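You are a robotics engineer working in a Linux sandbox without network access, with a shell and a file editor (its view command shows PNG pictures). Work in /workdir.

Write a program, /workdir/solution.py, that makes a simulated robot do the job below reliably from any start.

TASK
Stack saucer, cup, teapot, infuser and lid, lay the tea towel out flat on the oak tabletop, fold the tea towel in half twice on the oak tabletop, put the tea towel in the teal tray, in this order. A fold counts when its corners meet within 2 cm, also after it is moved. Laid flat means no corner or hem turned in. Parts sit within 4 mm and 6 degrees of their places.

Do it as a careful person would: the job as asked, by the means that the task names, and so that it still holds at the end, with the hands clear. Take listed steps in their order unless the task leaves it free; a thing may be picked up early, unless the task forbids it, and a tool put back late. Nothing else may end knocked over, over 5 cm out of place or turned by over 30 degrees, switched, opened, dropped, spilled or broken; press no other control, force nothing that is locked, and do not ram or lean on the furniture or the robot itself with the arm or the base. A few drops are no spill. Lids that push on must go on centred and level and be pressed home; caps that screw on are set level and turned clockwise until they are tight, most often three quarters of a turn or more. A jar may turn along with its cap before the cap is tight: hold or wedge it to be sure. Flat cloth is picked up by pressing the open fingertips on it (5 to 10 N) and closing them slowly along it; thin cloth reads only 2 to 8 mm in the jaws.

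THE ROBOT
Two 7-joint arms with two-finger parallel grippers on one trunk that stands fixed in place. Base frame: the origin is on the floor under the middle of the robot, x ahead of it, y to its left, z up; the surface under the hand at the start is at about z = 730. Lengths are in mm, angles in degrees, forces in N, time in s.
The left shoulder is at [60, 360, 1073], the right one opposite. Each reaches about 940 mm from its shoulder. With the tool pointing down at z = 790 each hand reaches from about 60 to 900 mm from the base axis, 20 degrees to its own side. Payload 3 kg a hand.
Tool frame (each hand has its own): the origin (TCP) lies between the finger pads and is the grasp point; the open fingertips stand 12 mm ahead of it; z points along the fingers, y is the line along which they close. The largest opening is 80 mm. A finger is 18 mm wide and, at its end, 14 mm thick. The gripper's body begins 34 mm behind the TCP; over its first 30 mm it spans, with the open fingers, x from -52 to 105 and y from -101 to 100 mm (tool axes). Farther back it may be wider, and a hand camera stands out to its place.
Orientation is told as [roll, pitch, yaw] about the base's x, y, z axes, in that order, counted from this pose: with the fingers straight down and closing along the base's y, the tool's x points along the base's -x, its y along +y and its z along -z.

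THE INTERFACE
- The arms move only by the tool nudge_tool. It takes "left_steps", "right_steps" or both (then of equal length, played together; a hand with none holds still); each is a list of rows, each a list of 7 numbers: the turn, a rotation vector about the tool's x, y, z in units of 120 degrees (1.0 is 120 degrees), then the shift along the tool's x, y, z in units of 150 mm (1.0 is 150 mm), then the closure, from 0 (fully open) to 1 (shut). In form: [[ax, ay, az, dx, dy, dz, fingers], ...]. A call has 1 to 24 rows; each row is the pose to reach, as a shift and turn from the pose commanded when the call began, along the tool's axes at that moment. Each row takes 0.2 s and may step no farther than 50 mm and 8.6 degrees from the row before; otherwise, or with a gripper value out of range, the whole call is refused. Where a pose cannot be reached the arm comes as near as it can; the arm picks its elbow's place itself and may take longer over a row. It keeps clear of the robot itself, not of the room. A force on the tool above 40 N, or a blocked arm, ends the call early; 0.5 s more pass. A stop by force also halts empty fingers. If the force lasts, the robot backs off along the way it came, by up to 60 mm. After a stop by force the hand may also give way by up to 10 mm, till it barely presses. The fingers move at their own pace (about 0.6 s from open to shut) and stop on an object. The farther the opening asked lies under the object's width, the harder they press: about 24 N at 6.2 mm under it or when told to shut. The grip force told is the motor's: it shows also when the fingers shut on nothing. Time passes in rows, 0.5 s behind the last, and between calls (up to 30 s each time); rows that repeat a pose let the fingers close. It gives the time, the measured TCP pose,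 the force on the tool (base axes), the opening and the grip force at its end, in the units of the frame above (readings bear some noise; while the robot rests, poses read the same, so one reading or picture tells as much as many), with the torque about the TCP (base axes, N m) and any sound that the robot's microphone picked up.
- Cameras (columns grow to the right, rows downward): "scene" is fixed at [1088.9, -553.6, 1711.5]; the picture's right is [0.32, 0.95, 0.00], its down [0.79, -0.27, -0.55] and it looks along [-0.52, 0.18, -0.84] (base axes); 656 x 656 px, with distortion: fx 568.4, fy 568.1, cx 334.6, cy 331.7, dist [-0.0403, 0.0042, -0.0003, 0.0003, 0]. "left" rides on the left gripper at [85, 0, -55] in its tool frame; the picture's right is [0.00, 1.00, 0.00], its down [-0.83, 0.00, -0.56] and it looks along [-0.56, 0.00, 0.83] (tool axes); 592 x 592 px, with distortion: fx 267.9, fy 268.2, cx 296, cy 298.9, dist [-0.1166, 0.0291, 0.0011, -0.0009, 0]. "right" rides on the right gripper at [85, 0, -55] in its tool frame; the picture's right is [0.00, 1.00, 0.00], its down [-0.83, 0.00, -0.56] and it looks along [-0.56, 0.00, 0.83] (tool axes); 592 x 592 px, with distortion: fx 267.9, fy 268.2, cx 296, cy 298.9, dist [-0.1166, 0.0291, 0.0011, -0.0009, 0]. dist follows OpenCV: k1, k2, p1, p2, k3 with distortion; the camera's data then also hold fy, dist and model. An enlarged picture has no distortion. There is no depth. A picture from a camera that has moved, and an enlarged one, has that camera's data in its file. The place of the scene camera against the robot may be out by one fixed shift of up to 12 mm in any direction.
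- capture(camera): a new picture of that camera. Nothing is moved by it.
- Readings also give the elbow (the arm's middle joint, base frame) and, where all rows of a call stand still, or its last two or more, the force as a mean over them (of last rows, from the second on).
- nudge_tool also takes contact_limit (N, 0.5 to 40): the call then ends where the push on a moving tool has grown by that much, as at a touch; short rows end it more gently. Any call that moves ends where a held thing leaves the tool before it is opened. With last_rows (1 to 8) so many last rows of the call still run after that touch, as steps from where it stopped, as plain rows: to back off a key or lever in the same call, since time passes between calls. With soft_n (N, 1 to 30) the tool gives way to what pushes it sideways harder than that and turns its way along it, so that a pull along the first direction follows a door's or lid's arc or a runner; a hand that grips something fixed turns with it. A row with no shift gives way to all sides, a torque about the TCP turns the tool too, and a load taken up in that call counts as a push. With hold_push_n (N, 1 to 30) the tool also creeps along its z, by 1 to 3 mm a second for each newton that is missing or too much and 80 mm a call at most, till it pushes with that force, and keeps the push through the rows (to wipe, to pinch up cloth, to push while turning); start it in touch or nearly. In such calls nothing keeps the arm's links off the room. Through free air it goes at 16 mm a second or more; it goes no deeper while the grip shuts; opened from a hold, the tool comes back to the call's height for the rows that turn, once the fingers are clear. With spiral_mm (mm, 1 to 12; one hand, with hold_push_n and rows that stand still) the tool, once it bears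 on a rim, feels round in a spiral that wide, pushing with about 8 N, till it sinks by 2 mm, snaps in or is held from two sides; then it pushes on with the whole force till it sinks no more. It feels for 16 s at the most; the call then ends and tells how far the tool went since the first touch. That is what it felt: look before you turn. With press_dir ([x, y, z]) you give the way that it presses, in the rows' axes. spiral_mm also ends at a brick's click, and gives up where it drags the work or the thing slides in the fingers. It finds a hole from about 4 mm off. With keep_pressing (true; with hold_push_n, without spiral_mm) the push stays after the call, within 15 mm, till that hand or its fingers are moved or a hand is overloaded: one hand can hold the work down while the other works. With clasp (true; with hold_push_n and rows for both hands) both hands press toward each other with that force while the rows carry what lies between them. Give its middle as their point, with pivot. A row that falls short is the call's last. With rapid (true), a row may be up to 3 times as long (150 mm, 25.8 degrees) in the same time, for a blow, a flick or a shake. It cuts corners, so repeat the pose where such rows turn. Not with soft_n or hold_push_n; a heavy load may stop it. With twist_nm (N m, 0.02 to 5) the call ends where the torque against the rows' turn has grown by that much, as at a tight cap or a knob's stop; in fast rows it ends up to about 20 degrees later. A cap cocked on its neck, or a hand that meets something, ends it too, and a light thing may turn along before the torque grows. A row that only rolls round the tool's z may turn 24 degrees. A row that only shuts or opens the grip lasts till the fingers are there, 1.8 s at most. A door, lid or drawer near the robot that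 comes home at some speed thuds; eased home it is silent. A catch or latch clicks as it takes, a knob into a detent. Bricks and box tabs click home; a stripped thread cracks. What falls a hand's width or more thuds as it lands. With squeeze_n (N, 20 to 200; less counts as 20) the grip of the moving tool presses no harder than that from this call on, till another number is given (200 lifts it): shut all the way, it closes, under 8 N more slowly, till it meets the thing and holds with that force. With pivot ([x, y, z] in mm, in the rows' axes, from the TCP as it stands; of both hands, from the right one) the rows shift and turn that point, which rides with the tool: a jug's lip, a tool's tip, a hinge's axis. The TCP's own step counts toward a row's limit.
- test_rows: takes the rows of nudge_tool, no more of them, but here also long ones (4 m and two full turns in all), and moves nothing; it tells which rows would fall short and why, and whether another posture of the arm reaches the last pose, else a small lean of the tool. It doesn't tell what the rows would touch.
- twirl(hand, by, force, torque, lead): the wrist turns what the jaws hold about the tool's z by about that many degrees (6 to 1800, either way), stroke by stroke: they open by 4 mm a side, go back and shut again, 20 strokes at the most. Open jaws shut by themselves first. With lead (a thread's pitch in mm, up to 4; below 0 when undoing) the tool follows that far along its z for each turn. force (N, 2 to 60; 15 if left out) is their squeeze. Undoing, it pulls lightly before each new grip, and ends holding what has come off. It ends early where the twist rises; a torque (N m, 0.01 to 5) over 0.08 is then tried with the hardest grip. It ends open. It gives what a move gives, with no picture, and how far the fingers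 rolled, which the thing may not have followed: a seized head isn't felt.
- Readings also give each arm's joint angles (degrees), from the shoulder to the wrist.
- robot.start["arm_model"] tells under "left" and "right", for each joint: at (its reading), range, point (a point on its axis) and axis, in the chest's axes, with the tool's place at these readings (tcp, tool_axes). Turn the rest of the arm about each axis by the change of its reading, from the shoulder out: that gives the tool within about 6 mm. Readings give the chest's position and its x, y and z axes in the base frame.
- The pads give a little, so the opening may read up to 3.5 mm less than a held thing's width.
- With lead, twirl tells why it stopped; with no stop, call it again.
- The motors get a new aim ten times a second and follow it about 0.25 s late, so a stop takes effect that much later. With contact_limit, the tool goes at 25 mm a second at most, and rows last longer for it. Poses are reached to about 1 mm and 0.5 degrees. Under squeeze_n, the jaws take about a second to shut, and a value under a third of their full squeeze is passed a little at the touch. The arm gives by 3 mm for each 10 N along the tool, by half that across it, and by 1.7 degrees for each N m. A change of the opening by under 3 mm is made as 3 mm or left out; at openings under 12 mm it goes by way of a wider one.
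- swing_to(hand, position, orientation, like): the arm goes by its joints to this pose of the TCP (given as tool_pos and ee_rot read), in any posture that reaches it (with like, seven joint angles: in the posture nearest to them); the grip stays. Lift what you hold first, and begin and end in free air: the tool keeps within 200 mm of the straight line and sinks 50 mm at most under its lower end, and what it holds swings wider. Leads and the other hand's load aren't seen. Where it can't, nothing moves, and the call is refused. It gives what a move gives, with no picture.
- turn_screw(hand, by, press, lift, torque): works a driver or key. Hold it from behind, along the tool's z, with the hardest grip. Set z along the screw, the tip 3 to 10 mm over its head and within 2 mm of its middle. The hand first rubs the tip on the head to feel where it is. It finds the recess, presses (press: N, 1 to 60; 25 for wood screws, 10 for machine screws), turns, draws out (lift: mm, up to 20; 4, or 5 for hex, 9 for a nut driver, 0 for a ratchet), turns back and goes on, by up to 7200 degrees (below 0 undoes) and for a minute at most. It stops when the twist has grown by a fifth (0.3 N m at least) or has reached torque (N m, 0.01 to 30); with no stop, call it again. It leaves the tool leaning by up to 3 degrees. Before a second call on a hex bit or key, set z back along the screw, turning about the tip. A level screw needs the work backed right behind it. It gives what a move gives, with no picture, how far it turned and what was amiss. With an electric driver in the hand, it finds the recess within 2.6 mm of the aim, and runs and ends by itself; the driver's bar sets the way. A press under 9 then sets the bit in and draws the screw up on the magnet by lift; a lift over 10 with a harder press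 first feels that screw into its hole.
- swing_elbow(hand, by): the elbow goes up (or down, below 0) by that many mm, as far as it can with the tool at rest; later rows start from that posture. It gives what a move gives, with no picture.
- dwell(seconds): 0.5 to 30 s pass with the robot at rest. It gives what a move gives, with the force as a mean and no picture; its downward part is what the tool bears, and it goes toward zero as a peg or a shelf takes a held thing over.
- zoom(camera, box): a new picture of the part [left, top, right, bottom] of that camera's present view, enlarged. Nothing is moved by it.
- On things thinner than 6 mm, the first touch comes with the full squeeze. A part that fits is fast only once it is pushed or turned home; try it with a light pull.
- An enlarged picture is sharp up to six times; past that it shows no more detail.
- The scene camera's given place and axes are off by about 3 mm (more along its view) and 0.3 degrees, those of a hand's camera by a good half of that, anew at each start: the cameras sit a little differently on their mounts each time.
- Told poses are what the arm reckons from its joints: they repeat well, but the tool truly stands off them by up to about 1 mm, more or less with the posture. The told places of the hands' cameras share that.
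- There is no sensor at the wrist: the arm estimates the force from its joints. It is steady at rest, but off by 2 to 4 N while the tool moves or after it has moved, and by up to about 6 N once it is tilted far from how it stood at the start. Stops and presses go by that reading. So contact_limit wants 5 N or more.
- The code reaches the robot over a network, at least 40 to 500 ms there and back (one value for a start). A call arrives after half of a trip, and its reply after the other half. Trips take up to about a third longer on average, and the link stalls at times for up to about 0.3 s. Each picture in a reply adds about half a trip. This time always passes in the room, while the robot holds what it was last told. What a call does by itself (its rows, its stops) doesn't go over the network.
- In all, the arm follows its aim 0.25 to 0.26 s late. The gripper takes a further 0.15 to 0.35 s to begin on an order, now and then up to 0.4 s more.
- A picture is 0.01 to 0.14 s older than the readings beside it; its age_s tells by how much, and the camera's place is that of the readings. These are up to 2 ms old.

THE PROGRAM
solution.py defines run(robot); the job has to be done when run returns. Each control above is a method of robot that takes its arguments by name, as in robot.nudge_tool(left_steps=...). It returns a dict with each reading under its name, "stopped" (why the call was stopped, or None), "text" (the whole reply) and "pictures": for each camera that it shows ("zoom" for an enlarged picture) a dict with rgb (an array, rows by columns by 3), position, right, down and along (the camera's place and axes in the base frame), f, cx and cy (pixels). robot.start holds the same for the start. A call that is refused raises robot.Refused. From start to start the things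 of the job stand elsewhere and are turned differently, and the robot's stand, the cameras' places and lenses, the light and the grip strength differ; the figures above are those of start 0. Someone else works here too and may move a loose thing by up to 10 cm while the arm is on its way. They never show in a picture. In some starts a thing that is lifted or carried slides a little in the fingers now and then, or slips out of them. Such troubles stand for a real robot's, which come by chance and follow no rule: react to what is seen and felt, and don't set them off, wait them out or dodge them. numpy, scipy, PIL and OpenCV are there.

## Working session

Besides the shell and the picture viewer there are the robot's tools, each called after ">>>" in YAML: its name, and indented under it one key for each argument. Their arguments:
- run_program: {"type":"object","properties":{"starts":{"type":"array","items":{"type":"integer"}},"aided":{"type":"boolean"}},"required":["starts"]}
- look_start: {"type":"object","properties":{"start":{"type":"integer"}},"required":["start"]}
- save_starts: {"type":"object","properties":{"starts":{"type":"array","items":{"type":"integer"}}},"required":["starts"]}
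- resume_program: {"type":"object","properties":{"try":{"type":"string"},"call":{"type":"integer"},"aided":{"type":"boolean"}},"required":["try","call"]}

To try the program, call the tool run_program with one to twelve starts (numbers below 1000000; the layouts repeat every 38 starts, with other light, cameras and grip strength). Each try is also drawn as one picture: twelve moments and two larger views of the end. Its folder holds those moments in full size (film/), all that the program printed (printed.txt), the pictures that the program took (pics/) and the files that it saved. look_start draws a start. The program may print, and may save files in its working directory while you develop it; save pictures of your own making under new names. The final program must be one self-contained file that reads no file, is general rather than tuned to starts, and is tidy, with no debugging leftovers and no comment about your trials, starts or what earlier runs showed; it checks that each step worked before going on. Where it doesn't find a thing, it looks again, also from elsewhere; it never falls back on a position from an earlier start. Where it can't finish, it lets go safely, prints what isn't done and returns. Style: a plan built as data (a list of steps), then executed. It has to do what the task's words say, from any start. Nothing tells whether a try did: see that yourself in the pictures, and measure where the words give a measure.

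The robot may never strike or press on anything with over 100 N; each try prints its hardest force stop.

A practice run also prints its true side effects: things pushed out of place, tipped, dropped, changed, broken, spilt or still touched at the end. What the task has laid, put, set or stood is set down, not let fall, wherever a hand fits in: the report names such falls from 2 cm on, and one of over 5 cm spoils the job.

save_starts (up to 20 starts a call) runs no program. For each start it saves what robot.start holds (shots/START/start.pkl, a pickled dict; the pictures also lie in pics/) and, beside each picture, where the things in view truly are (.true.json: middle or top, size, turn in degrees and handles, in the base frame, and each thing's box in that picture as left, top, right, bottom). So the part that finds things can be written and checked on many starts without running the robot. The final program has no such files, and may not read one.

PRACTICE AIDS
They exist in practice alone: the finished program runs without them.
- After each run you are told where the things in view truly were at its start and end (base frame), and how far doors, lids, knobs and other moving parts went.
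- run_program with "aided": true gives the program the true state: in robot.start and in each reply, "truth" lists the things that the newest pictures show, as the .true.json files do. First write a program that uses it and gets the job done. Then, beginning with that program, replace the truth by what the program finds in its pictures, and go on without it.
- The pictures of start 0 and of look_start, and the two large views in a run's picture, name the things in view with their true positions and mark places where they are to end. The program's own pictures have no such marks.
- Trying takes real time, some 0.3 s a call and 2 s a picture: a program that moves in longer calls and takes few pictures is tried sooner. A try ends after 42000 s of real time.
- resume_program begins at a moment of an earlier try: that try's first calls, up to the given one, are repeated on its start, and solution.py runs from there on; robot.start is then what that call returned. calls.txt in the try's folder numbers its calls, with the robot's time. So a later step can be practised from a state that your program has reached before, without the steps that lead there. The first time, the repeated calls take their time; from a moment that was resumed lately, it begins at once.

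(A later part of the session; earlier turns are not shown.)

>>> run_program:
  starts: [532,536,540,564,533,534,541,542,547,558,561,539]
  aided: true

```text
start 532: the program ran to its end; ended at 1005 s after 686 calls; force stops 3, the hardest at 73 N; side effects: none; picture: runs/064_start532/film.png
truly, at the start (base frame, mm): blue-rimmed saucer middle [385.0, -170.0, 741.0], turned -90.0 degrees; wide teacup middle [520.0, -170.0, 759.0], turned 90.0 degrees; little teapot middle [608.0, -93.0, 770.0], turned -90.0 degrees; tea infuser middle [455.0, -47.0, 758.0], turned -90.0 degrees; teapot lid middle [368.0, -47.0, 748.0], turned -90.0 degrees; tea towel middle [549.0, -422.0, 750.0], its own corners [[488.0, -400.0, 737.0], [448.0, -464.0, 731.0], [528.0, -448.0, 758.0], [670.0, -305.0, 731.0]], 26% lying open; oak tabletop top [561.0, -400.0, 730.0], turned -90.0 degrees; basket top [493.0, -701.0, 734.0], turned -92.0 degrees; wooden tea tray middle [490.0, -122.0, 737.0], turned -90.0 degrees; teal tray middle [493.0, -701.0, 747.0], turned -92.0 degrees
truly, at the end (base frame, mm): blue-rimmed saucer middle [385.0, -170.0, 741.0], turned -90.0 degrees; wide teacup middle [373.0, -169.0, 764.0], turned 177.0 degrees; little teapot middle [389.0, -170.0, 817.0], turned 177.0 degrees; tea infuser middle [389.0, -171.0, 837.0], turned -135.0 degrees; teapot lid middle [390.0, -171.0, 869.0], turned -90.0 degrees; tea towel middle [553.0, -415.0, 746.0], its own corners [[581.0, -367.0, 731.0], [518.0, -471.0, 731.0], [384.0, -426.0, 731.0], [539.0, -489.0, 757.0]], 24% lying open; oak tabletop top [561.0, -400.0, 730.0], turned -90.0 degrees; basket top [493.0, -701.0, 734.0], turned -92.0 degrees; teal tray middle [493.0, -701.0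, 747.0], turned -92.0 degrees
truly, parts that move: coffee mill drawer slides from 0 (shut) to 70 (open) mm: -0 at the start, -0 to -0 on the way, -0 at the end
Not done: lay the tea towel out flat
Not done: fold the tea towel in half
Not done: fold the tea towel in half again
Not done: put the tea towel in the teal tray

start 536: the program ran to its end; ended at 773 s after 545 calls; force stops 0; side effects: none; picture: runs/064_start536/film.png
truly, at the start (base frame, mm): blue-rimmed saucer middle [435.0, -170.0, 741.0], turned -90.0 degrees; wide teacup middle [570.0, -170.0, 759.0], turned 90.0 degrees; little teapot middle [658.0, -93.0, 770.0], turned -90.0 degrees; tea infuser middle [505.0, -47.0, 758.0], turned -90.0 degrees; teapot lid middle [418.0, -47.0, 748.0], turned -90.0 degrees; tea towel middle [592.0, -403.0, 752.0], its own corners [[519.0, -380.0, 735.0], [491.0, -449.0, 731.0], [581.0, -465.0, 762.0], [677.0, -289.0, 731.0]], 21% lying open; oak tabletop top [611.0, -400.0, 730.0], turned -90.0 degrees; basket top [490.0, -695.0, 734.0], turned -95.0 degrees; wooden tea tray middle [540.0, -122.0, 737.0], turned -90.0 degrees; teal tray middle [490.0, -695.0, 747.0], turned -95.0 degrees
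truly, at the end (base frame, mm): blue-rimmed saucer middle [442.0, -170.0, 741.0], turned -90.0 degrees; wide teacup middle [428.0, -172.0, 764.0], turned -177.0 degrees; little teapot middle [441.0, -172.0, 817.0], turned -178.0 degrees; tea infuser middle [442.0, -172.0, 837.0], turned -135.0 degrees; teapot lid middle [442.0, -171.0, 869.0], turned -90.0 degrees; tea towel middle [381.0, -481.0, 738.0], its own corners [[570.0, -562.0, 731.0], [377.0, -609.0, 746.0], [447.0, -407.0, 731.0], [323.0, -300.0, 715.0]], 58% lying open; oak tabletop top [611.0, -400.0, 730.0], turned -90.0 degrees; basket top [490.0, -695.0, 734.0], turned -95.0 degrees; wooden tea tray middle [540.0, -122.0, 737.0], turned -90.0 degrees; teal tray middle [490.0, -695.0, 747.0], turned -95.0 degrees
truly, parts that move: coffee mill drawer slides from 0 (shut) to 70 (open) mm: -0 at the start, -0 to -0 on the way, -0 at the end; pepper mill crank turns from 0 (shut) to 360 (open) degrees: 0 at the start, 0 to 0 on the way, 0 at the end
While leaving: the way of the left hand was barred
Not done: lay the tea towel out flat
Not done: fold the tea towel in half
Not done: fold the tea towel in half again
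Not done: put the tea towel in the teal tray

start 540: the program ran to its end; ended at 1357 s after 672 calls; force stops 9, the hardest at 69 N; side effects: none; picture: runs/064_start540/film.png
truly, at the start (base frame, mm): blue-rimmed saucer middle [381.0, -177.0, 741.0], turned -89.0 degrees; wide teacup middle [516.0, -175.0, 759.0], turned 91.0 degrees; little teapot middle [602.0, -97.0, 770.0], turned -89.0 degrees; tea infuser middle [449.0, -53.0, 758.0], turned -89.0 degrees; teapot lid middle [362.0, -54.0, 748.0], turned -89.0 degrees; tea towel middle [504.0, -381.0, 749.0], its own corners [[431.0, -366.0, 731.0], [418.0, -447.0, 739.0], [505.0, -446.0, 765.0], [608.0, -248.0, 731.0]], 26% lying open; oak tabletop top [561.0, -400.0, 730.0], turned -90.0 degrees; basket top [475.0, -712.0, 734.0], turned -90.0 degrees; teal tray middle [475.0, -712.0, 747.0], turned -90.0 degrees; wooden tea tray middle [485.0, -127.0, 737.0], turned -89.0 degrees
truly, at the end (base frame, mm): blue-rimmed saucer middle [381.0, -177.0, 741.0], turned -89.0 degrees; wide teacup middle [366.0, -179.0, 764.0], turned 180.0 degrees; little teapot middle [380.0, -180.0, 817.0], turned 180.0 degrees; tea infuser middle [381.0, -182.0, 837.0], turned -134.0 degrees; teapot lid middle [381.0, -182.0, 869.0], turned -89.0 degrees; tea towel middle [487.0, -395.0, 752.0], its own corners [[440.0, -448.0, 731.0], [569.0, -349.0, 738.0], [578.0, -396.0, 731.0], [459.0, -418.0, 737.0]], 23% lying open; oak tabletop top [561.0, -400.0, 730.0], turned -90.0 degrees; basket top [475.0, -712.0, 734.0], turned -90.0 degrees; teal tray middle [475.0, -712.0, 747.0], turned -90.0 degrees
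truly, parts that move: coffee mill drawer slides from 0 (shut) to 70 (open) mm: -0 at the start, -0 to -0 on the way, -0 at the end
Not done: lay the tea towel out flat
Not done: fold the tea towel in half
Not done: fold the tea towel in half again
Not done: put the tea towel in the teal tray

start 564: the program ran to its end; ended at 1511 s after 983 calls; force stops 2, the hardest at 82 N; side effects: none; picture: runs/064_start564/film.png
truly, at the start (base frame, mm): blue-rimmed saucer middle [324.0, -133.0, 741.0], turned -86.0 degrees; wide teacup middle [459.0, -124.0, 759.0], turned 94.0 degrees; little teapot middle [544.0, 5.0, 771.0], turned 4.0 degrees; tea infuser middle [385.0, -6.0, 758.0], turned -86.0 degrees; teapot lid middle [299.0, -12.0, 748.0], turned -86.0 degrees; tea towel middle [474.0, -356.0, 747.0], its own corners [[418.0, -342.0, 735.0], [388.0, -444.0, 738.0], [404.0, -369.0, 766.0], [535.0, -228.0, 731.0]], 30% lying open; oak tabletop top [511.0, -350.0, 730.0], turned -90.0 degrees; basket top [416.0, -652.0, 734.0], turned -86.0 degrees; wooden tea tray middle [426.0, -78.0, 737.0], turned -86.0 degrees; teal tray middle [416.0, -652.0, 747.0], turned -86.0 degrees; coffee mill drawer middle [940.0, -107.0, 944.0], slid to -0.0 (shut 0.0, open 70.0); coffee mill middle [940.0, -80.0, 982.0], turned 0.0 degrees; pepper mill middle [900.0, 160.0, 960.0], turned 0.0 degrees
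truly, at the end (base frame, mm): blue-rimmed saucer middle [324.0, -133.0, 741.0], turned -86.0 degrees; wide teacup middle [308.0, -134.0, 764.0], turned 177.0 degrees; little teapot middle [321.0, -135.0, 817.0], turned 176.0 degrees; tea infuser middle [321.0, -136.0, 837.0], turned -89.0 degrees; teapot lid middle [321.0, -137.0, 869.0], turned -86.0 degrees; tea towel middle [525.0, -371.0, 733.0], its own corners [[437.0, -516.0, 736.0], [436.0, -239.0, 732.0], [432.0, -227.0, 735.0], [428.0, -502.0, 734.0]], 51% lying open; oak tabletop top [511.0, -350.0, 730.0], turned -90.0 degrees; basket top [416.0, -652.0, 734.0], turned -86.0 degrees; teal tray middle [416.0, -652.0, 747.0], turned -86.0 degrees
truly, parts that move: coffee mill drawer slides from 0 (shut) to 70 (open) mm: -0 at the start, -0 to -0 on the way, -0 at the end
Not done: lay the tea towel out flat
Not done: fold the tea towel in half
Not done: fold the tea towel in half again
Not done: put the tea towel in the teal tray

start 533: the program ran to its end; ended at 752 s after 465 calls; force stops 0; side effects: none; picture: runs/064_start533/film.png
truly, at the start (base frame, mm): blue-rimmed saucer middle [531.0, 170.0, 741.0], turned -88.0 degrees; wide teacup middle [665.0, 174.0, 759.0], turned 92.0 degrees; little teapot middle [751.0, 253.0, 770.0], turned -88.0 degrees; tea infuser middle [597.0, 295.0, 758.0], turned -88.0 degrees; teapot lid middle [510.0, 292.0, 748.0], turned -88.0 degrees; tea towel middle [680.0, -69.0, 749.0], its own corners [[616.0, -49.0, 731.0], [600.0, -128.0, 740.0], [612.0, -90.0, 790.0], [763.0, 44.0, 731.0]], 27% lying open; oak tabletop top [711.0, -50.0, 730.0], turned -90.0 degrees; basket top [643.0, -353.0, 734.0], turned -91.0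 degrees; wooden tea tray middle [634.0, 221.0, 737.0], turned -88.0 degrees; teal tray middle [643.0, -353.0, 747.0], turned -91.0 degrees
truly, at the end (base frame, mm): blue-rimmed saucer middle [530.0, 170.0, 741.0], turned -88.0 degrees; wide teacup middle [517.0, 169.0, 764.0], turned -176.0 degrees; little teapot middle [530.0, 171.0, 817.0], turned -177.0 degrees; tea infuser middle [529.0, 170.0, 837.0], turned -89.0 degrees; teapot lid middle [529.0, 170.0, 869.0], turned -88.0 degrees; tea towel middle [640.0, -345.0, 739.0], its own corners [[541.0, -283.0, 735.0], [593.0, -271.0, 741.0], [549.0, -272.0, 736.0], [546.0, -277.0, 736.0]], 26% lying open; oak tabletop top [711.0, -50.0, 730.0], turned -90.0 degrees; basket top [643.0, -353.0, 734.0], turned -91.0 degrees
truly, parts that move: coffee mill drawer slides from 0 (shut) to 70 (open) mm: -0 at the start, -0 to -0 on the way, -0 at the end; coffee mill crank turns from 0 (shut) to 360 (open) degrees: -0 at the start, -0 to -0 on the way, -0 at the end

start 534: the program ran to its end; ended at 847 s after 467 calls; force stops 0; side effects: none; picture: runs/064_start534/film.png
truly, at the start (base frame, mm): blue-rimmed saucer middle [357.0, 117.0, 741.0], turned -45.0 degrees; wide teacup middle [453.0, 212.0, 759.0], turned 135.0 degrees; little teapot middle [461.0, 328.0, 770.0], turned -45.0 degrees; tea infuser middle [320.0, 253.0, 758.0], turned -45.0 degrees; teapot lid middle [258.0, 192.0, 748.0], turned -45.0 degrees; tea towel middle [583.0, 57.0, 748.0], its own corners [[528.0, 14.0, 734.0], [580.0, -61.0, 749.0], [606.0, 34.0, 790.0], [547.0, 201.0, 731.0]], 24% lying open; oak tabletop top [644.0, 78.0, 730.0], turned -45.0 degrees; basket top [783.0, -198.0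, 734.0], turned -43.0 degrees; wooden tea tray middle [397.0, 225.0, 737.0], turned -45.0 degrees; teal tray middle [783.0, -198.0, 747.0], turned -43.0 degrees; coffee mill middle [757.0, 573.0, 982.0], turned 45.0 degrees; coffee mill drawer middle [776.0, 554.0, 944.0], slid to -0.0 (shut 0.0, open 70.0); pepper mill middle [559.0, 714.0, 960.0], turned 45.0 degrees; pepper mill crank middle [583.0, 739.0, 1044.0], turned to 0.0 degrees (shut 0.0, open 360.0); coffee mill crank middle [797.0, 614.0, 1088.0], turned to -0.0 degrees (shut 0.0, open 360.0)
truly, at the end (base frame, mm): blue-rimmed saucer middle [357.0, 117.0, 741.0], turned -45.0 degrees; wide teacup middle [346.0, 105.0, 764.0], turned -133.0 degrees; little teapot middle [355.0, 115.0, 817.0], turned -131.0 degrees; tea infuser middle [355.0, 114.0, 837.0], turned -45.0 degrees; teapot lid middle [355.0, 113.0, 869.0], turned -45.0 degrees; tea towel middle [778.0, -200.0, 739.0], its own corners [[667.0, -217.0, 737.0], [664.0, -212.0, 737.0], [677.0, -247.0, 741.0], [668.0, -224.0, 735.0]], 26% lying open; oak tabletop top [644.0, 78.0, 730.0], turned -45.0 degrees; basket top [783.0, -198.0, 734.0], turned -43.0 degrees; pepper mill middle [559.0, 714.0, 960.0], turned 45.0 degrees; pepper mill crank middle [583.0, 739.0, 1044.0], turned to 0.0 degrees (shut 0.0, open 360.0)
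truly, parts that move: coffee mill drawer slides from 0 (shut) to 70 (open) mm: -0 at the start, -0 to -0 on the way, -0 at the end; pepper mill crank turns from 0 (shut) to 360 (open) degrees: 0 at the start, 0 to 0 on the way, 0 at the end; coffee mill crank turns from 0 (shut) to 360 (open) degrees: -0 at the start, -0 to -0 on the way, -0 at the end

start 541: the program ran to its end; ended at 188 s after 136 calls; force stops 0; side effects: none; picture: runs/064_start541/film.png
truly, at the start (base frame, mm): blue-rimmed saucer middle [392.0, 81.0, 741.0], turned -45.0 degrees; wide teacup middle [488.0, 177.0, 759.0], turned 135.0 degrees; little teapot middle [496.0, 293.0, 770.0], turned -45.0 degrees; tea infuser middle [355.0, 218.0, 758.0], turned -45.0 degrees; teapot lid middle [293.0, 156.0, 748.0], turned -45.0 degrees; tea towel middle [660.0, 25.0, 748.0], its own corners [[592.0, -4.0, 736.0], [619.0, -82.0, 735.0], [700.0, -25.0, 761.0], [654.0, 120.0, 731.0]], 24% lying open; oak tabletop top [680.0, 43.0, 730.0], turned -45.0 degrees; basket top [825.0, -234.0, 734.0], turned -44.0 degrees; wooden tea tray middle [433.0, 190.0, 737.0], turned -45.0 degrees; teal tray middle [825.0, -234.0, 747.0], turned -44.0 degrees
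truly, at the end (base frame, mm): blue-rimmed saucer middle [399.0, 86.0, 741.0], turned -43.0 degrees; wide teacup middle [389.0, 78.0, 764.0], turned -138.0 degrees; little teapot middle [418.0, 112.0, 825.0], turned 31.0 degrees; tea infuser middle [355.0, 218.0, 758.0], turned -45.0 degrees; teapot lid middle [293.0, 156.0, 748.0], turned -45.0 degrees; tea towel middle [660.0, 25.0, 748.0], its own corners [[592.0, -4.0, 736.0], [619.0, -82.0, 735.0], [700.0, -25.0, 761.0], [654.0, 120.0, 731.0]], 24% lying open; oak tabletop top [680.0, 43.0, 730.0], turned -45.0 degrees; basket top [825.0, -234.0, 734.0], turned -44.0 degrees; pepper mill middle [594.0, 679.0, 960.0], turned 45.0 degrees; pepper mill crank middle [619.0, 704.0, 1044.0], turned to 0.0 degrees (shut 0.0, open 360.0)
truly, parts that move: pepper mill crank turns from 0 (shut) to 360 (open) degrees: 0 at the start, 0 to 0 on the way, 0 at the end; coffee mill drawer slides from 0 (shut) to 70 (open) mm: -0 at the start, -0 to -0 on the way, -0 at the end; coffee mill crank turns from 0 (shut) to 360 (open) degrees: -0 at the start, -0 to -0 on the way, -0 at the end
Not done: stand the teapot on the cup
Not done: put the infuser in the teapot
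Not done: put the lid on the infuser
Not done: find where the teal tray leaves room
Not done: lay the tea towel out flat
Not done: fold the tea towel in half
Not done: fold the tea towel in half again
Not done: put the tea towel in the teal tray

start 542: the program ran to its end; ended at 555 s after 303 calls; force stops 0; side effects: none; picture: runs/064_start542/film.png
truly, at the start (base frame, mm): blue-rimmed saucer middle [357.0, 187.0, 741.0], turned -45.0 degrees; wide teacup middle [453.0, 283.0, 759.0], turned 135.0 degrees; little teapot middle [461.0, 399.0, 770.0], turned -45.0 degrees; tea infuser middle [320.0, 324.0, 758.0], turned -45.0 degrees; teapot lid middle [258.0, 262.0, 748.0], turned -45.0 degrees; tea towel middle [641.0, 135.0, 752.0], its own corners [[585.0, 94.0, 731.0], [625.0, 25.0, 737.0], [662.0, 91.0, 767.0], [613.0, 272.0, 731.0]], 21% lying open; oak tabletop top [644.0, 149.0, 730.0], turned -45.0 degrees; basket top [824.0, -87.0, 734.0], turned -44.0 degrees; wooden tea tray middle [397.0, 296.0, 737.0], turned -45.0 degrees; teal tray middle [824.0, -87.0, 747.0], turned -44.0 degrees; pepper mill middle [559.0, 785.0, 960.0], turned 45.0 degrees; coffee mill middle [757.0, 643.0, 982.0], turned 45.0 degrees
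truly, at the end (base frame, mm): blue-rimmed saucer middle [357.0, 187.0, 741.0], turned -45.0 degrees; wide teacup middle [347.0, 177.0, 764.0], turned -133.0 degrees; little teapot middle [356.0, 187.0, 817.0], turned -132.0 degrees; tea infuser middle [356.0, 188.0, 837.0], turned -92.0 degrees; teapot lid middle [357.0, 189.0, 869.0], turned -45.0 degrees; tea towel middle [836.0, -80.0, 741.0], its own corners [[729.0, -102.0, 740.0], [750.0, -122.0, 735.0], [720.0, -95.0, 735.0], [741.0, -88.0, 737.0]], 25% lying open; oak tabletop top [644.0, 149.0, 730.0], turned -45.0 degrees; basket top [824.0, -87.0, 734.0], turned -44.0 degrees; pepper mill middle [559.0, 785.0, 960.0], turned 45.0 degrees; pepper mill crank middle [583.0, 810.0, 1044.0], turned to 0.0 degrees (shut 0.0, open 360.0)
truly, parts that move: pepper mill crank turns from 0 (shut) to 360 (open) degrees: 0 at the start, 0 to 0 on the way, 0 at the end; coffee mill drawer slides from 0 (shut) to 70 (open) mm: -0 at the start, -0 to -0 on the way, -0 at the end

start 547: the program ran to its end; ended at 516 s after 315 calls; force stops 0; side effects: none; picture: runs/064_start547/film.png
truly, at the start (base frame, mm): blue-rimmed saucer middle [414.0, 166.0, 741.0], turned -92.0 degrees; wide teacup middle [549.0, 160.0, 759.0], turned 88.0 degrees; little teapot middle [740.0, 212.0, 769.0], turned 54.0 degrees; tea infuser middle [489.0, 286.0, 758.0], turned -92.0 degrees; teapot lid middle [402.0, 289.0, 748.0], turned -92.0 degrees; tea towel middle [527.0, -35.0, 750.0], its own corners [[473.0, -10.0, 731.0], [429.0, -97.0, 744.0], [514.0, -85.0, 774.0], [612.0, 63.0, 731.0]], 26% lying open; oak tabletop top [611.0, -50.0, 730.0], turned -90.0 degrees; basket top [533.0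, -353.0, 734.0], turned -93.0 degrees; wooden tea tray middle [521.0, 209.0, 737.0], turned -92.0 degrees; teal tray middle [533.0, -353.0, 747.0], turned -93.0 degrees
truly, at the end (base frame, mm): blue-rimmed saucer middle [414.0, 166.0, 741.0], turned -92.0 degrees; wide teacup middle [400.0, 166.0, 764.0], turned 180.0 degrees; little teapot middle [414.0, 166.0, 817.0], turned 180.0 degrees; tea infuser middle [413.0, 167.0, 837.0], turned -92.0 degrees; teapot lid middle [413.0, 166.0, 869.0], turned -92.0 degrees; tea towel middle [529.0, -349.0, 740.0], its own corners [[437.0, -275.0, 737.0], [447.0, -271.0, 735.0], [440.0, -282.0, 735.0], [439.0, -291.0, 740.0]], 25% lying open; oak tabletop top [611.0, -50.0, 730.0], turned -90.0 degrees; basket top [533.0, -353.0, 734.0], turned -93.0 degrees
truly, parts that move: coffee mill drawer slides from 0 (shut) to 70 (open) mm: -0 at the start, -0 to -0 on the way, -0 at the end; coffee mill crank turns from 0 (shut) to 360 (open) degrees: -0 at the start, -0 to -0 on the way, -0 at the end

start 558: the program ran to its end; ended at 541 s after 334 calls; force stops 3, the hardest at 53 N; side effects: ts towel is still touched; picture: runs/064_start558/film.png
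truly, at the start (base frame, mm): blue-rimmed saucer middle [332.0, 182.0, 741.0], turned -91.0 degrees; wide teacup middle [467.0, 179.0, 759.0], turned 89.0 degrees; little teapot middle [556.0, 253.0, 770.0], turned -91.0 degrees; tea infuser middle [405.0, 304.0, 758.0], turned -91.0 degrees; teapot lid middle [318.0, 306.0, 748.0], turned -91.0 degrees; tea towel middle [415.0, -69.0, 750.0], its own corners [[339.0, -57.0, 732.0], [306.0, -119.0, 733.0], [409.0, -115.0, 754.0], [488.0, 39.0, 731.0]], 23% lying open; oak tabletop top [511.0, -50.0, 730.0], turned -90.0 degrees; basket top [436.0, -351.0, 734.0], turned -90.0 degrees; wooden tea tray middle [438.0, 228.0, 737.0], turned -91.0 degrees; teal tray middle [436.0, -351.0, 747.0], turned -90.0 degrees; pepper mill middle [900.0, 460.0, 960.0], turned 0.0 degrees; coffee mill middle [940.0, 220.0, 982.0], turned 0.0 degrees; coffee mill drawer middle [940.0, 193.0, 944.0], slid to -0.0 (shut 0.0, open 70.0); lock cover middle [730.0, -228.0, 623.0], turned -90.0 degrees
truly, at the end (base frame, mm): blue-rimmed saucer middle [332.0, 182.0, 741.0], turned -91.0 degrees; wide teacup middle [317.0, 182.0, 764.0], turned -180.0 degrees; little teapot middle [329.0, 181.0, 817.0], turned 0.0 degrees; tea infuser middle [330.0, 181.0, 837.0], turned -135.0 degrees; teapot lid middle [330.0, 181.0, 869.0], turned -136.0 degrees; tea towel middle [641.0, -81.0, 738.0], its own corners [[667.0, -290.0, 814.0], [495.0, -131.0, 735.0], [724.0, 147.0, 746.0], [514.0, 6.0, 734.0]], 52% lying open; oak tabletop top [511.0, -50.0, 730.0], turned -90.0 degrees; basket top [436.0, -351.0, 734.0], turned -90.0 degrees; lock cover middle [730.0, -228.0, 623.0], turned -90.0 degrees; cover board middle [690.0, -288.0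, 607.0], turned -90.0 degrees; teal tray middle [436.0, -351.0, 747.0], turned -90.0 degrees
truly, parts that move: coffee mill drawer slides from 0 (shut) to 70 (open) mm: -0 at the start, -0 to -0 on the way, -0 at the end

start 561: the program ran to its end; ended at 677 s after 379 calls; force stops 0; side effects: ts towel is still touched; picture: runs/064_start561/film.png
truly, at the start (base frame, mm): blue-rimmed saucer middle [370.0, 108.0, 741.0], turned -42.0 degrees; wide teacup middle [461.0, 207.0, 759.0], turned 138.0 degrees; little teapot middle [538.0, 390.0, 769.0], turned -74.0 degrees; tea infuser middle [326.0, 242.0, 758.0], turned -42.0 degrees; teapot lid middle [267.0, 178.0, 748.0], turned -42.0 degrees; tea towel middle [587.0, 12.0, 751.0], its own corners [[545.0, -43.0, 731.0], [611.0, -103.0, 740.0], [591.0, -24.0, 791.0], [517.0, 128.0, 731.0]], 26% lying open; oak tabletop top [644.0, 78.0, 730.0], turned -45.0 degrees; basket top [803.0, -178.0, 734.0], turned -50.0 degrees; coffee mill middle [757.0, 573.0, 982.0], turned 45.0 degrees; coffee mill drawer middle [776.0, 554.0, 944.0], slid to -0.0 (shut 0.0, open 70.0); coffee mill crank middle [797.0, 614.0, 1088.0], turned to -0.0 degrees (shut 0.0, open 360.0); pepper mill middle [559.0, 714.0, 960.0], turned 45.0 degrees; pepper mill crank middle [583.0, 739.0, 1044.0], turned to 0.0 degrees (shut 0.0, open 360.0); teal tray middle [803.0, -178.0, 747.0], turned -50.0 degrees; wooden tea tray middle [405.0, 217.0, 737.0], turned -42.0 degrees; sponge middle [919.0, 594.0, 916.0], turned -145.0 degrees
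truly, at the end (base frame, mm): blue-rimmed saucer middle [370.0, 108.0, 741.0], turned -42.0 degrees; wide teacup middle [360.0, 99.0, 764.0], turned -135.0 degrees; little teapot middle [369.0, 108.0, 817.0], turned 46.0 degrees; tea infuser middle [369.0, 108.0, 837.0], turned -38.0 degrees; teapot lid middle [369.0, 109.0, 869.0], turned -43.0 degrees; tea towel middle [737.0, 26.0, 740.0], its own corners [[823.0, -187.0, 783.0], [596.0, -93.0, 731.0], [706.0, 255.0, 731.0], [629.0, 83.0, 743.0]], 58% lying open; oak tabletop top [644.0, 78.0, 730.0], turned -45.0 degrees; basket top [803.0, -178.0, 734.0], turned -50.0 degrees; teal tray middle [803.0, -178.0, 747.0], turned -50.0 degrees; cover board middle [939.0, 37.0, 607.0], turned -45.0 degrees; pepper mill middle [559.0, 714.0, 960.0], turned 45.0 degrees; pepper mill crank middle [583.0, 739.0, 1044.0], turned to 0.0 degrees (shut 0.0, open 360.0)
truly, parts that move: coffee mill drawer slides from 0 (shut) to 70 (open) mm: -0 at the start, -0 to -0 on the way, -0 at the end; coffee mill crank turns from 0 (shut) to 360 (open) degrees: -0 at the start, -0 to -0 on the way, -0 at the end; pepper mill crank turns from 0 (shut) to 360 (open) degrees: 0 at the start, 0 to 0 on the way, 0 at the end

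start 539: the program ran to its end; ended at 609 s after 417 calls; force stops 0; side effects: none; picture: runs/064_start539/film.png
truly, at the start (base frame, mm): blue-rimmed saucer middle [485.0, 230.0, 741.0], turned -90.0 degrees; wide teacup middle [620.0, 230.0, 759.0], turned 90.0 degrees; little teapot middle [708.0, 307.0, 770.0], turned -90.0 degrees; tea infuser middle [555.0, 353.0, 758.0], turned -90.0 degrees; teapot lid middle [468.0, 353.0, 748.0], turned -90.0 degrees; tea towel middle [563.0, -13.0, 751.0], its own corners [[523.0, -12.0, 731.0], [498.0, -99.0, 731.0], [528.0, -78.0, 798.0], [597.0, 124.0, 731.0]], 25% lying open; oak tabletop top [661.0, 0.0, 730.0], turned -90.0 degrees; basket top [622.0, -304.0, 734.0], turned -93.0 degrees; wooden tea tray middle [590.0, 278.0, 737.0], turned -90.0 degrees; teal tray middle [622.0, -304.0, 747.0], turned -93.0 degrees
truly, at the end (base frame, mm): blue-rimmed saucer middle [484.0, 230.0, 741.0], turned -90.0 degrees; wide teacup middle [497.0, 231.0, 764.0], turned 6.0 degrees; little teapot middle [482.0, 229.0, 817.0], turned -176.0 degrees; tea infuser middle [480.0, 231.0, 837.0], turned -86.0 degrees; teapot lid middle [480.0, 231.0, 869.0], turned -86.0 degrees; tea towel middle [623.0, -286.0, 739.0], its own corners [[537.0, -212.0, 737.0], [535.0, -214.0, 736.0], [533.0, -215.0, 735.0], [534.0, -224.0, 747.0]], 25% lying open; oak tabletop top [661.0, 0.0, 730.0], turned -90.0 degrees; basket top [622.0, -304.0, 734.0], turned -93.0 degrees
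truly, parts that move: coffee mill drawer slides from 0 (shut) to 70 (open) mm: -0 at the start, -0 to -0 on the way, -0 at the end
```

```bash
cd /workdir; cp -r dev /tmp/dev064 2>/dev/null; mkdir -p dev/b064; cp dev/{core,sight,tea,job,stack,cloth,towel,fold,main}.py dev/b064/; for s in 532 536 540 564 533 534 541 542 547 558 561 539; do echo "== $s"; grep -E "FAILED|Traceback|Error" runs/064_start$s/log.txt | sed 's/   > FAILED//; s/lay the tea towel out flat/FLAT:/' | cut -c1-150; grep "STEP" runs/064_start$s/log.txt | tail -1; done
```

```text
== 532
 FLAT: no way was found to spread the towel 276.40
 FLAT: no place was found to hang the towel 282.40
 FLAT: no place was found to hang the towel 282.40
 FLAT: no place was found to hang the towel 282.40
 FLAT: a corner or hem of the towel is turned in 445.50
 FLAT: the towel was not gripped by both hands 461.20
 FLAT: the towel was not gripped by both hands 489.60
 FLAT: the towel was not gripped by both hands 518.30
 FLAT: the towel's next corner did not show 631.40
 FLAT: no place was found to hang the towel 631.40
 FLAT: no place was found to hang the towel 631.40
 FLAT: no place was found to hang the towel 631.40
 FLAT: the towel was not gripped 672.30
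 fold the tea towel in half the hands did not get through with the towel 831.00
 FLAT: the towel slipped out of the fingers 930.10
 FLAT: no way was found to hang the towel by its diagonal 981.20
   > STEP lay the tea towel out flat 930.10 1987
== 536
 FLAT: the towel did not open on the table 342.70
 fold the tea towel in half no way was found to lay the fold down 483.60
 FLAT: the hanging towel was not seen 503.70
 FLAT: the hanging towel was not seen 513.80
 FLAT: the hanging towel was not seen 523.60
 FLAT: the towel's next corner did not show 612.80
 FLAT: no place was found to hang the towel 612.80
 FLAT: no place was found to hang the towel 612.80
 FLAT: no place was found to hang the towel 612.80
 FLAT: the towel's next corner did not show 731.50
 FLAT: no place was found to hang the towel 731.50
 FLAT: no place was found to hang the towel 731.50
 FLAT: no place was found to hang the towel 731.50
 FLAT: the way of the left hand was barred 751.50
 FLAT: the way of the left hand was barred 758.60
 FLAT: the way of the left hand was barred 765.50
   > STEP lay the tea towel out flat 758.60 1607
== 540
 FLAT: the towel slipped out of the fingers 300.70
 FLAT: the towel's next corner did not show 401.90
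 FLAT: no place was found to hang the towel 401.90
 FLAT: no place was found to hang the towel 401.90
 FLAT: no place was found to hang the towel 401.90
 FLAT: a corner or hem of the towel is turned in 622.50
 FLAT: the towel was not gripped by both hands 640.40
 FLAT: the towel was not gripped by both hands 675.60
 FLAT: the towel was not gripped by both hands 710.60
 FLAT: the towel was not gripped by both hands 745.50
 FLAT: the towel was not gripped by both hands 780.30
 FLAT: the towel was not gripped by both hands 815.00
 FLAT: the towel was not gripped by both hands 849.00
 FLAT: the towel was not gripped by both hands 885.30
 fold the tea towel in half again the towel's edges do not meet 1119.90
 fold the tea towel in half no way was found to lay the fold down 1323.50
   > STEP fold the tea towel in half 1298.80 2334
== 564
 put the infuser in the teapot the infuser was not gripped 119.40
 put the tea towel in the teal tray the towel does not lie inside the tray 540.30
 FLAT: no way was found to spread the towel 681.80
 FLAT: the hands did not get through with the towel 723.50
 FLAT: the hands did not get through with the towel 792.60
 FLAT: no way was found to spread the towel 867.30
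 FLAT: the hands did not get through with the towel 909.20
 FLAT: no way was found to spread the towel 970.00
 FLAT: no way was found to spread the towel 1062.00
 FLAT: the hands did not get through with the towel 1102.50
 FLAT: the hands did not get through with the towel 1139.70
 FLAT: the hands did not get through with the towel 1172.00
 FLAT: the towel's next corner did not show 1280.70
 FLAT: no place was found to hang the towel 1280.70
 FLAT: no place was found to hang the towel 1280.70
 FLAT: no place was found to hang the towel 1280.70
 fold the tea towel in half the towel's edges do not meet 1508.10
   > STEP fold the tea towel in half 1464.50 3607
== 533
 fold the tea towel in half again the towel's edges do not meet 447.70
   > STEP put the tea towel in the teal tray 690.40 1479
== 534
 FLAT: a corner or hem of the towel is turned in 406.80
 FLAT: the towel was not gripped by both hands 430.50
 FLAT: the towel's next corner did not show 520.40
 FLAT: a corner or hem of the towel is turned in 641.90
   > STEP put the tea towel in the teal tray 795.50 1629
== 541
 stand the teapot on the cup the teapot was not found 123.20
 stand the teapot on the cup the cup was not found 142.30
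 stand the teapot on the cup the cup was not found 161.60
 stand the teapot on the cup the cup was not found 180.70
   > STEP stand the teapot on the cup 161.60 254
== 542
   > STEP put the tea towel in the teal tray 456.80 878
== 547
   > STEP put the tea towel in the teal tray 449.90 1009
== 558
 fold the tea towel in half the towel's edges do not meet 382.60
 FLAT: no way was found to spread the towel 471.50
 FLAT: the hanging corner was not gripped 498.10
Traceback (most recent call last):
Traceback (most recent call last):
ValueError: min() iterable argument is empty
   > STEP lay the tea towel out flat 498.10 1088
== 561
 stand the teapot on the cup the teapot slipped out of the fingers 106.30
 FLAT: the hands did not get through with the towel 394.40
 FLAT: a corner or hem of the towel is turned in 516.20
 FLAT: a corner or hem of the towel is turned in 603.10
Traceback (most recent call last):
Traceback (most recent call last):
ValueError: min() iterable argument is empty
   > STEP lay the tea towel out flat 603.10 1278
== 539
 put the infuser in the teapot the infuser slipped out of the fingers 128.90
 put the infuser in the teapot the infuser slipped out of the fingers 168.00
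 put the lid on the infuser the lid was not gripped 234.60
 put the lid on the infuser the lid slipped out of the fingers 264.30
   > STEP put the tea towel in the teal tray 556.10 1108
```

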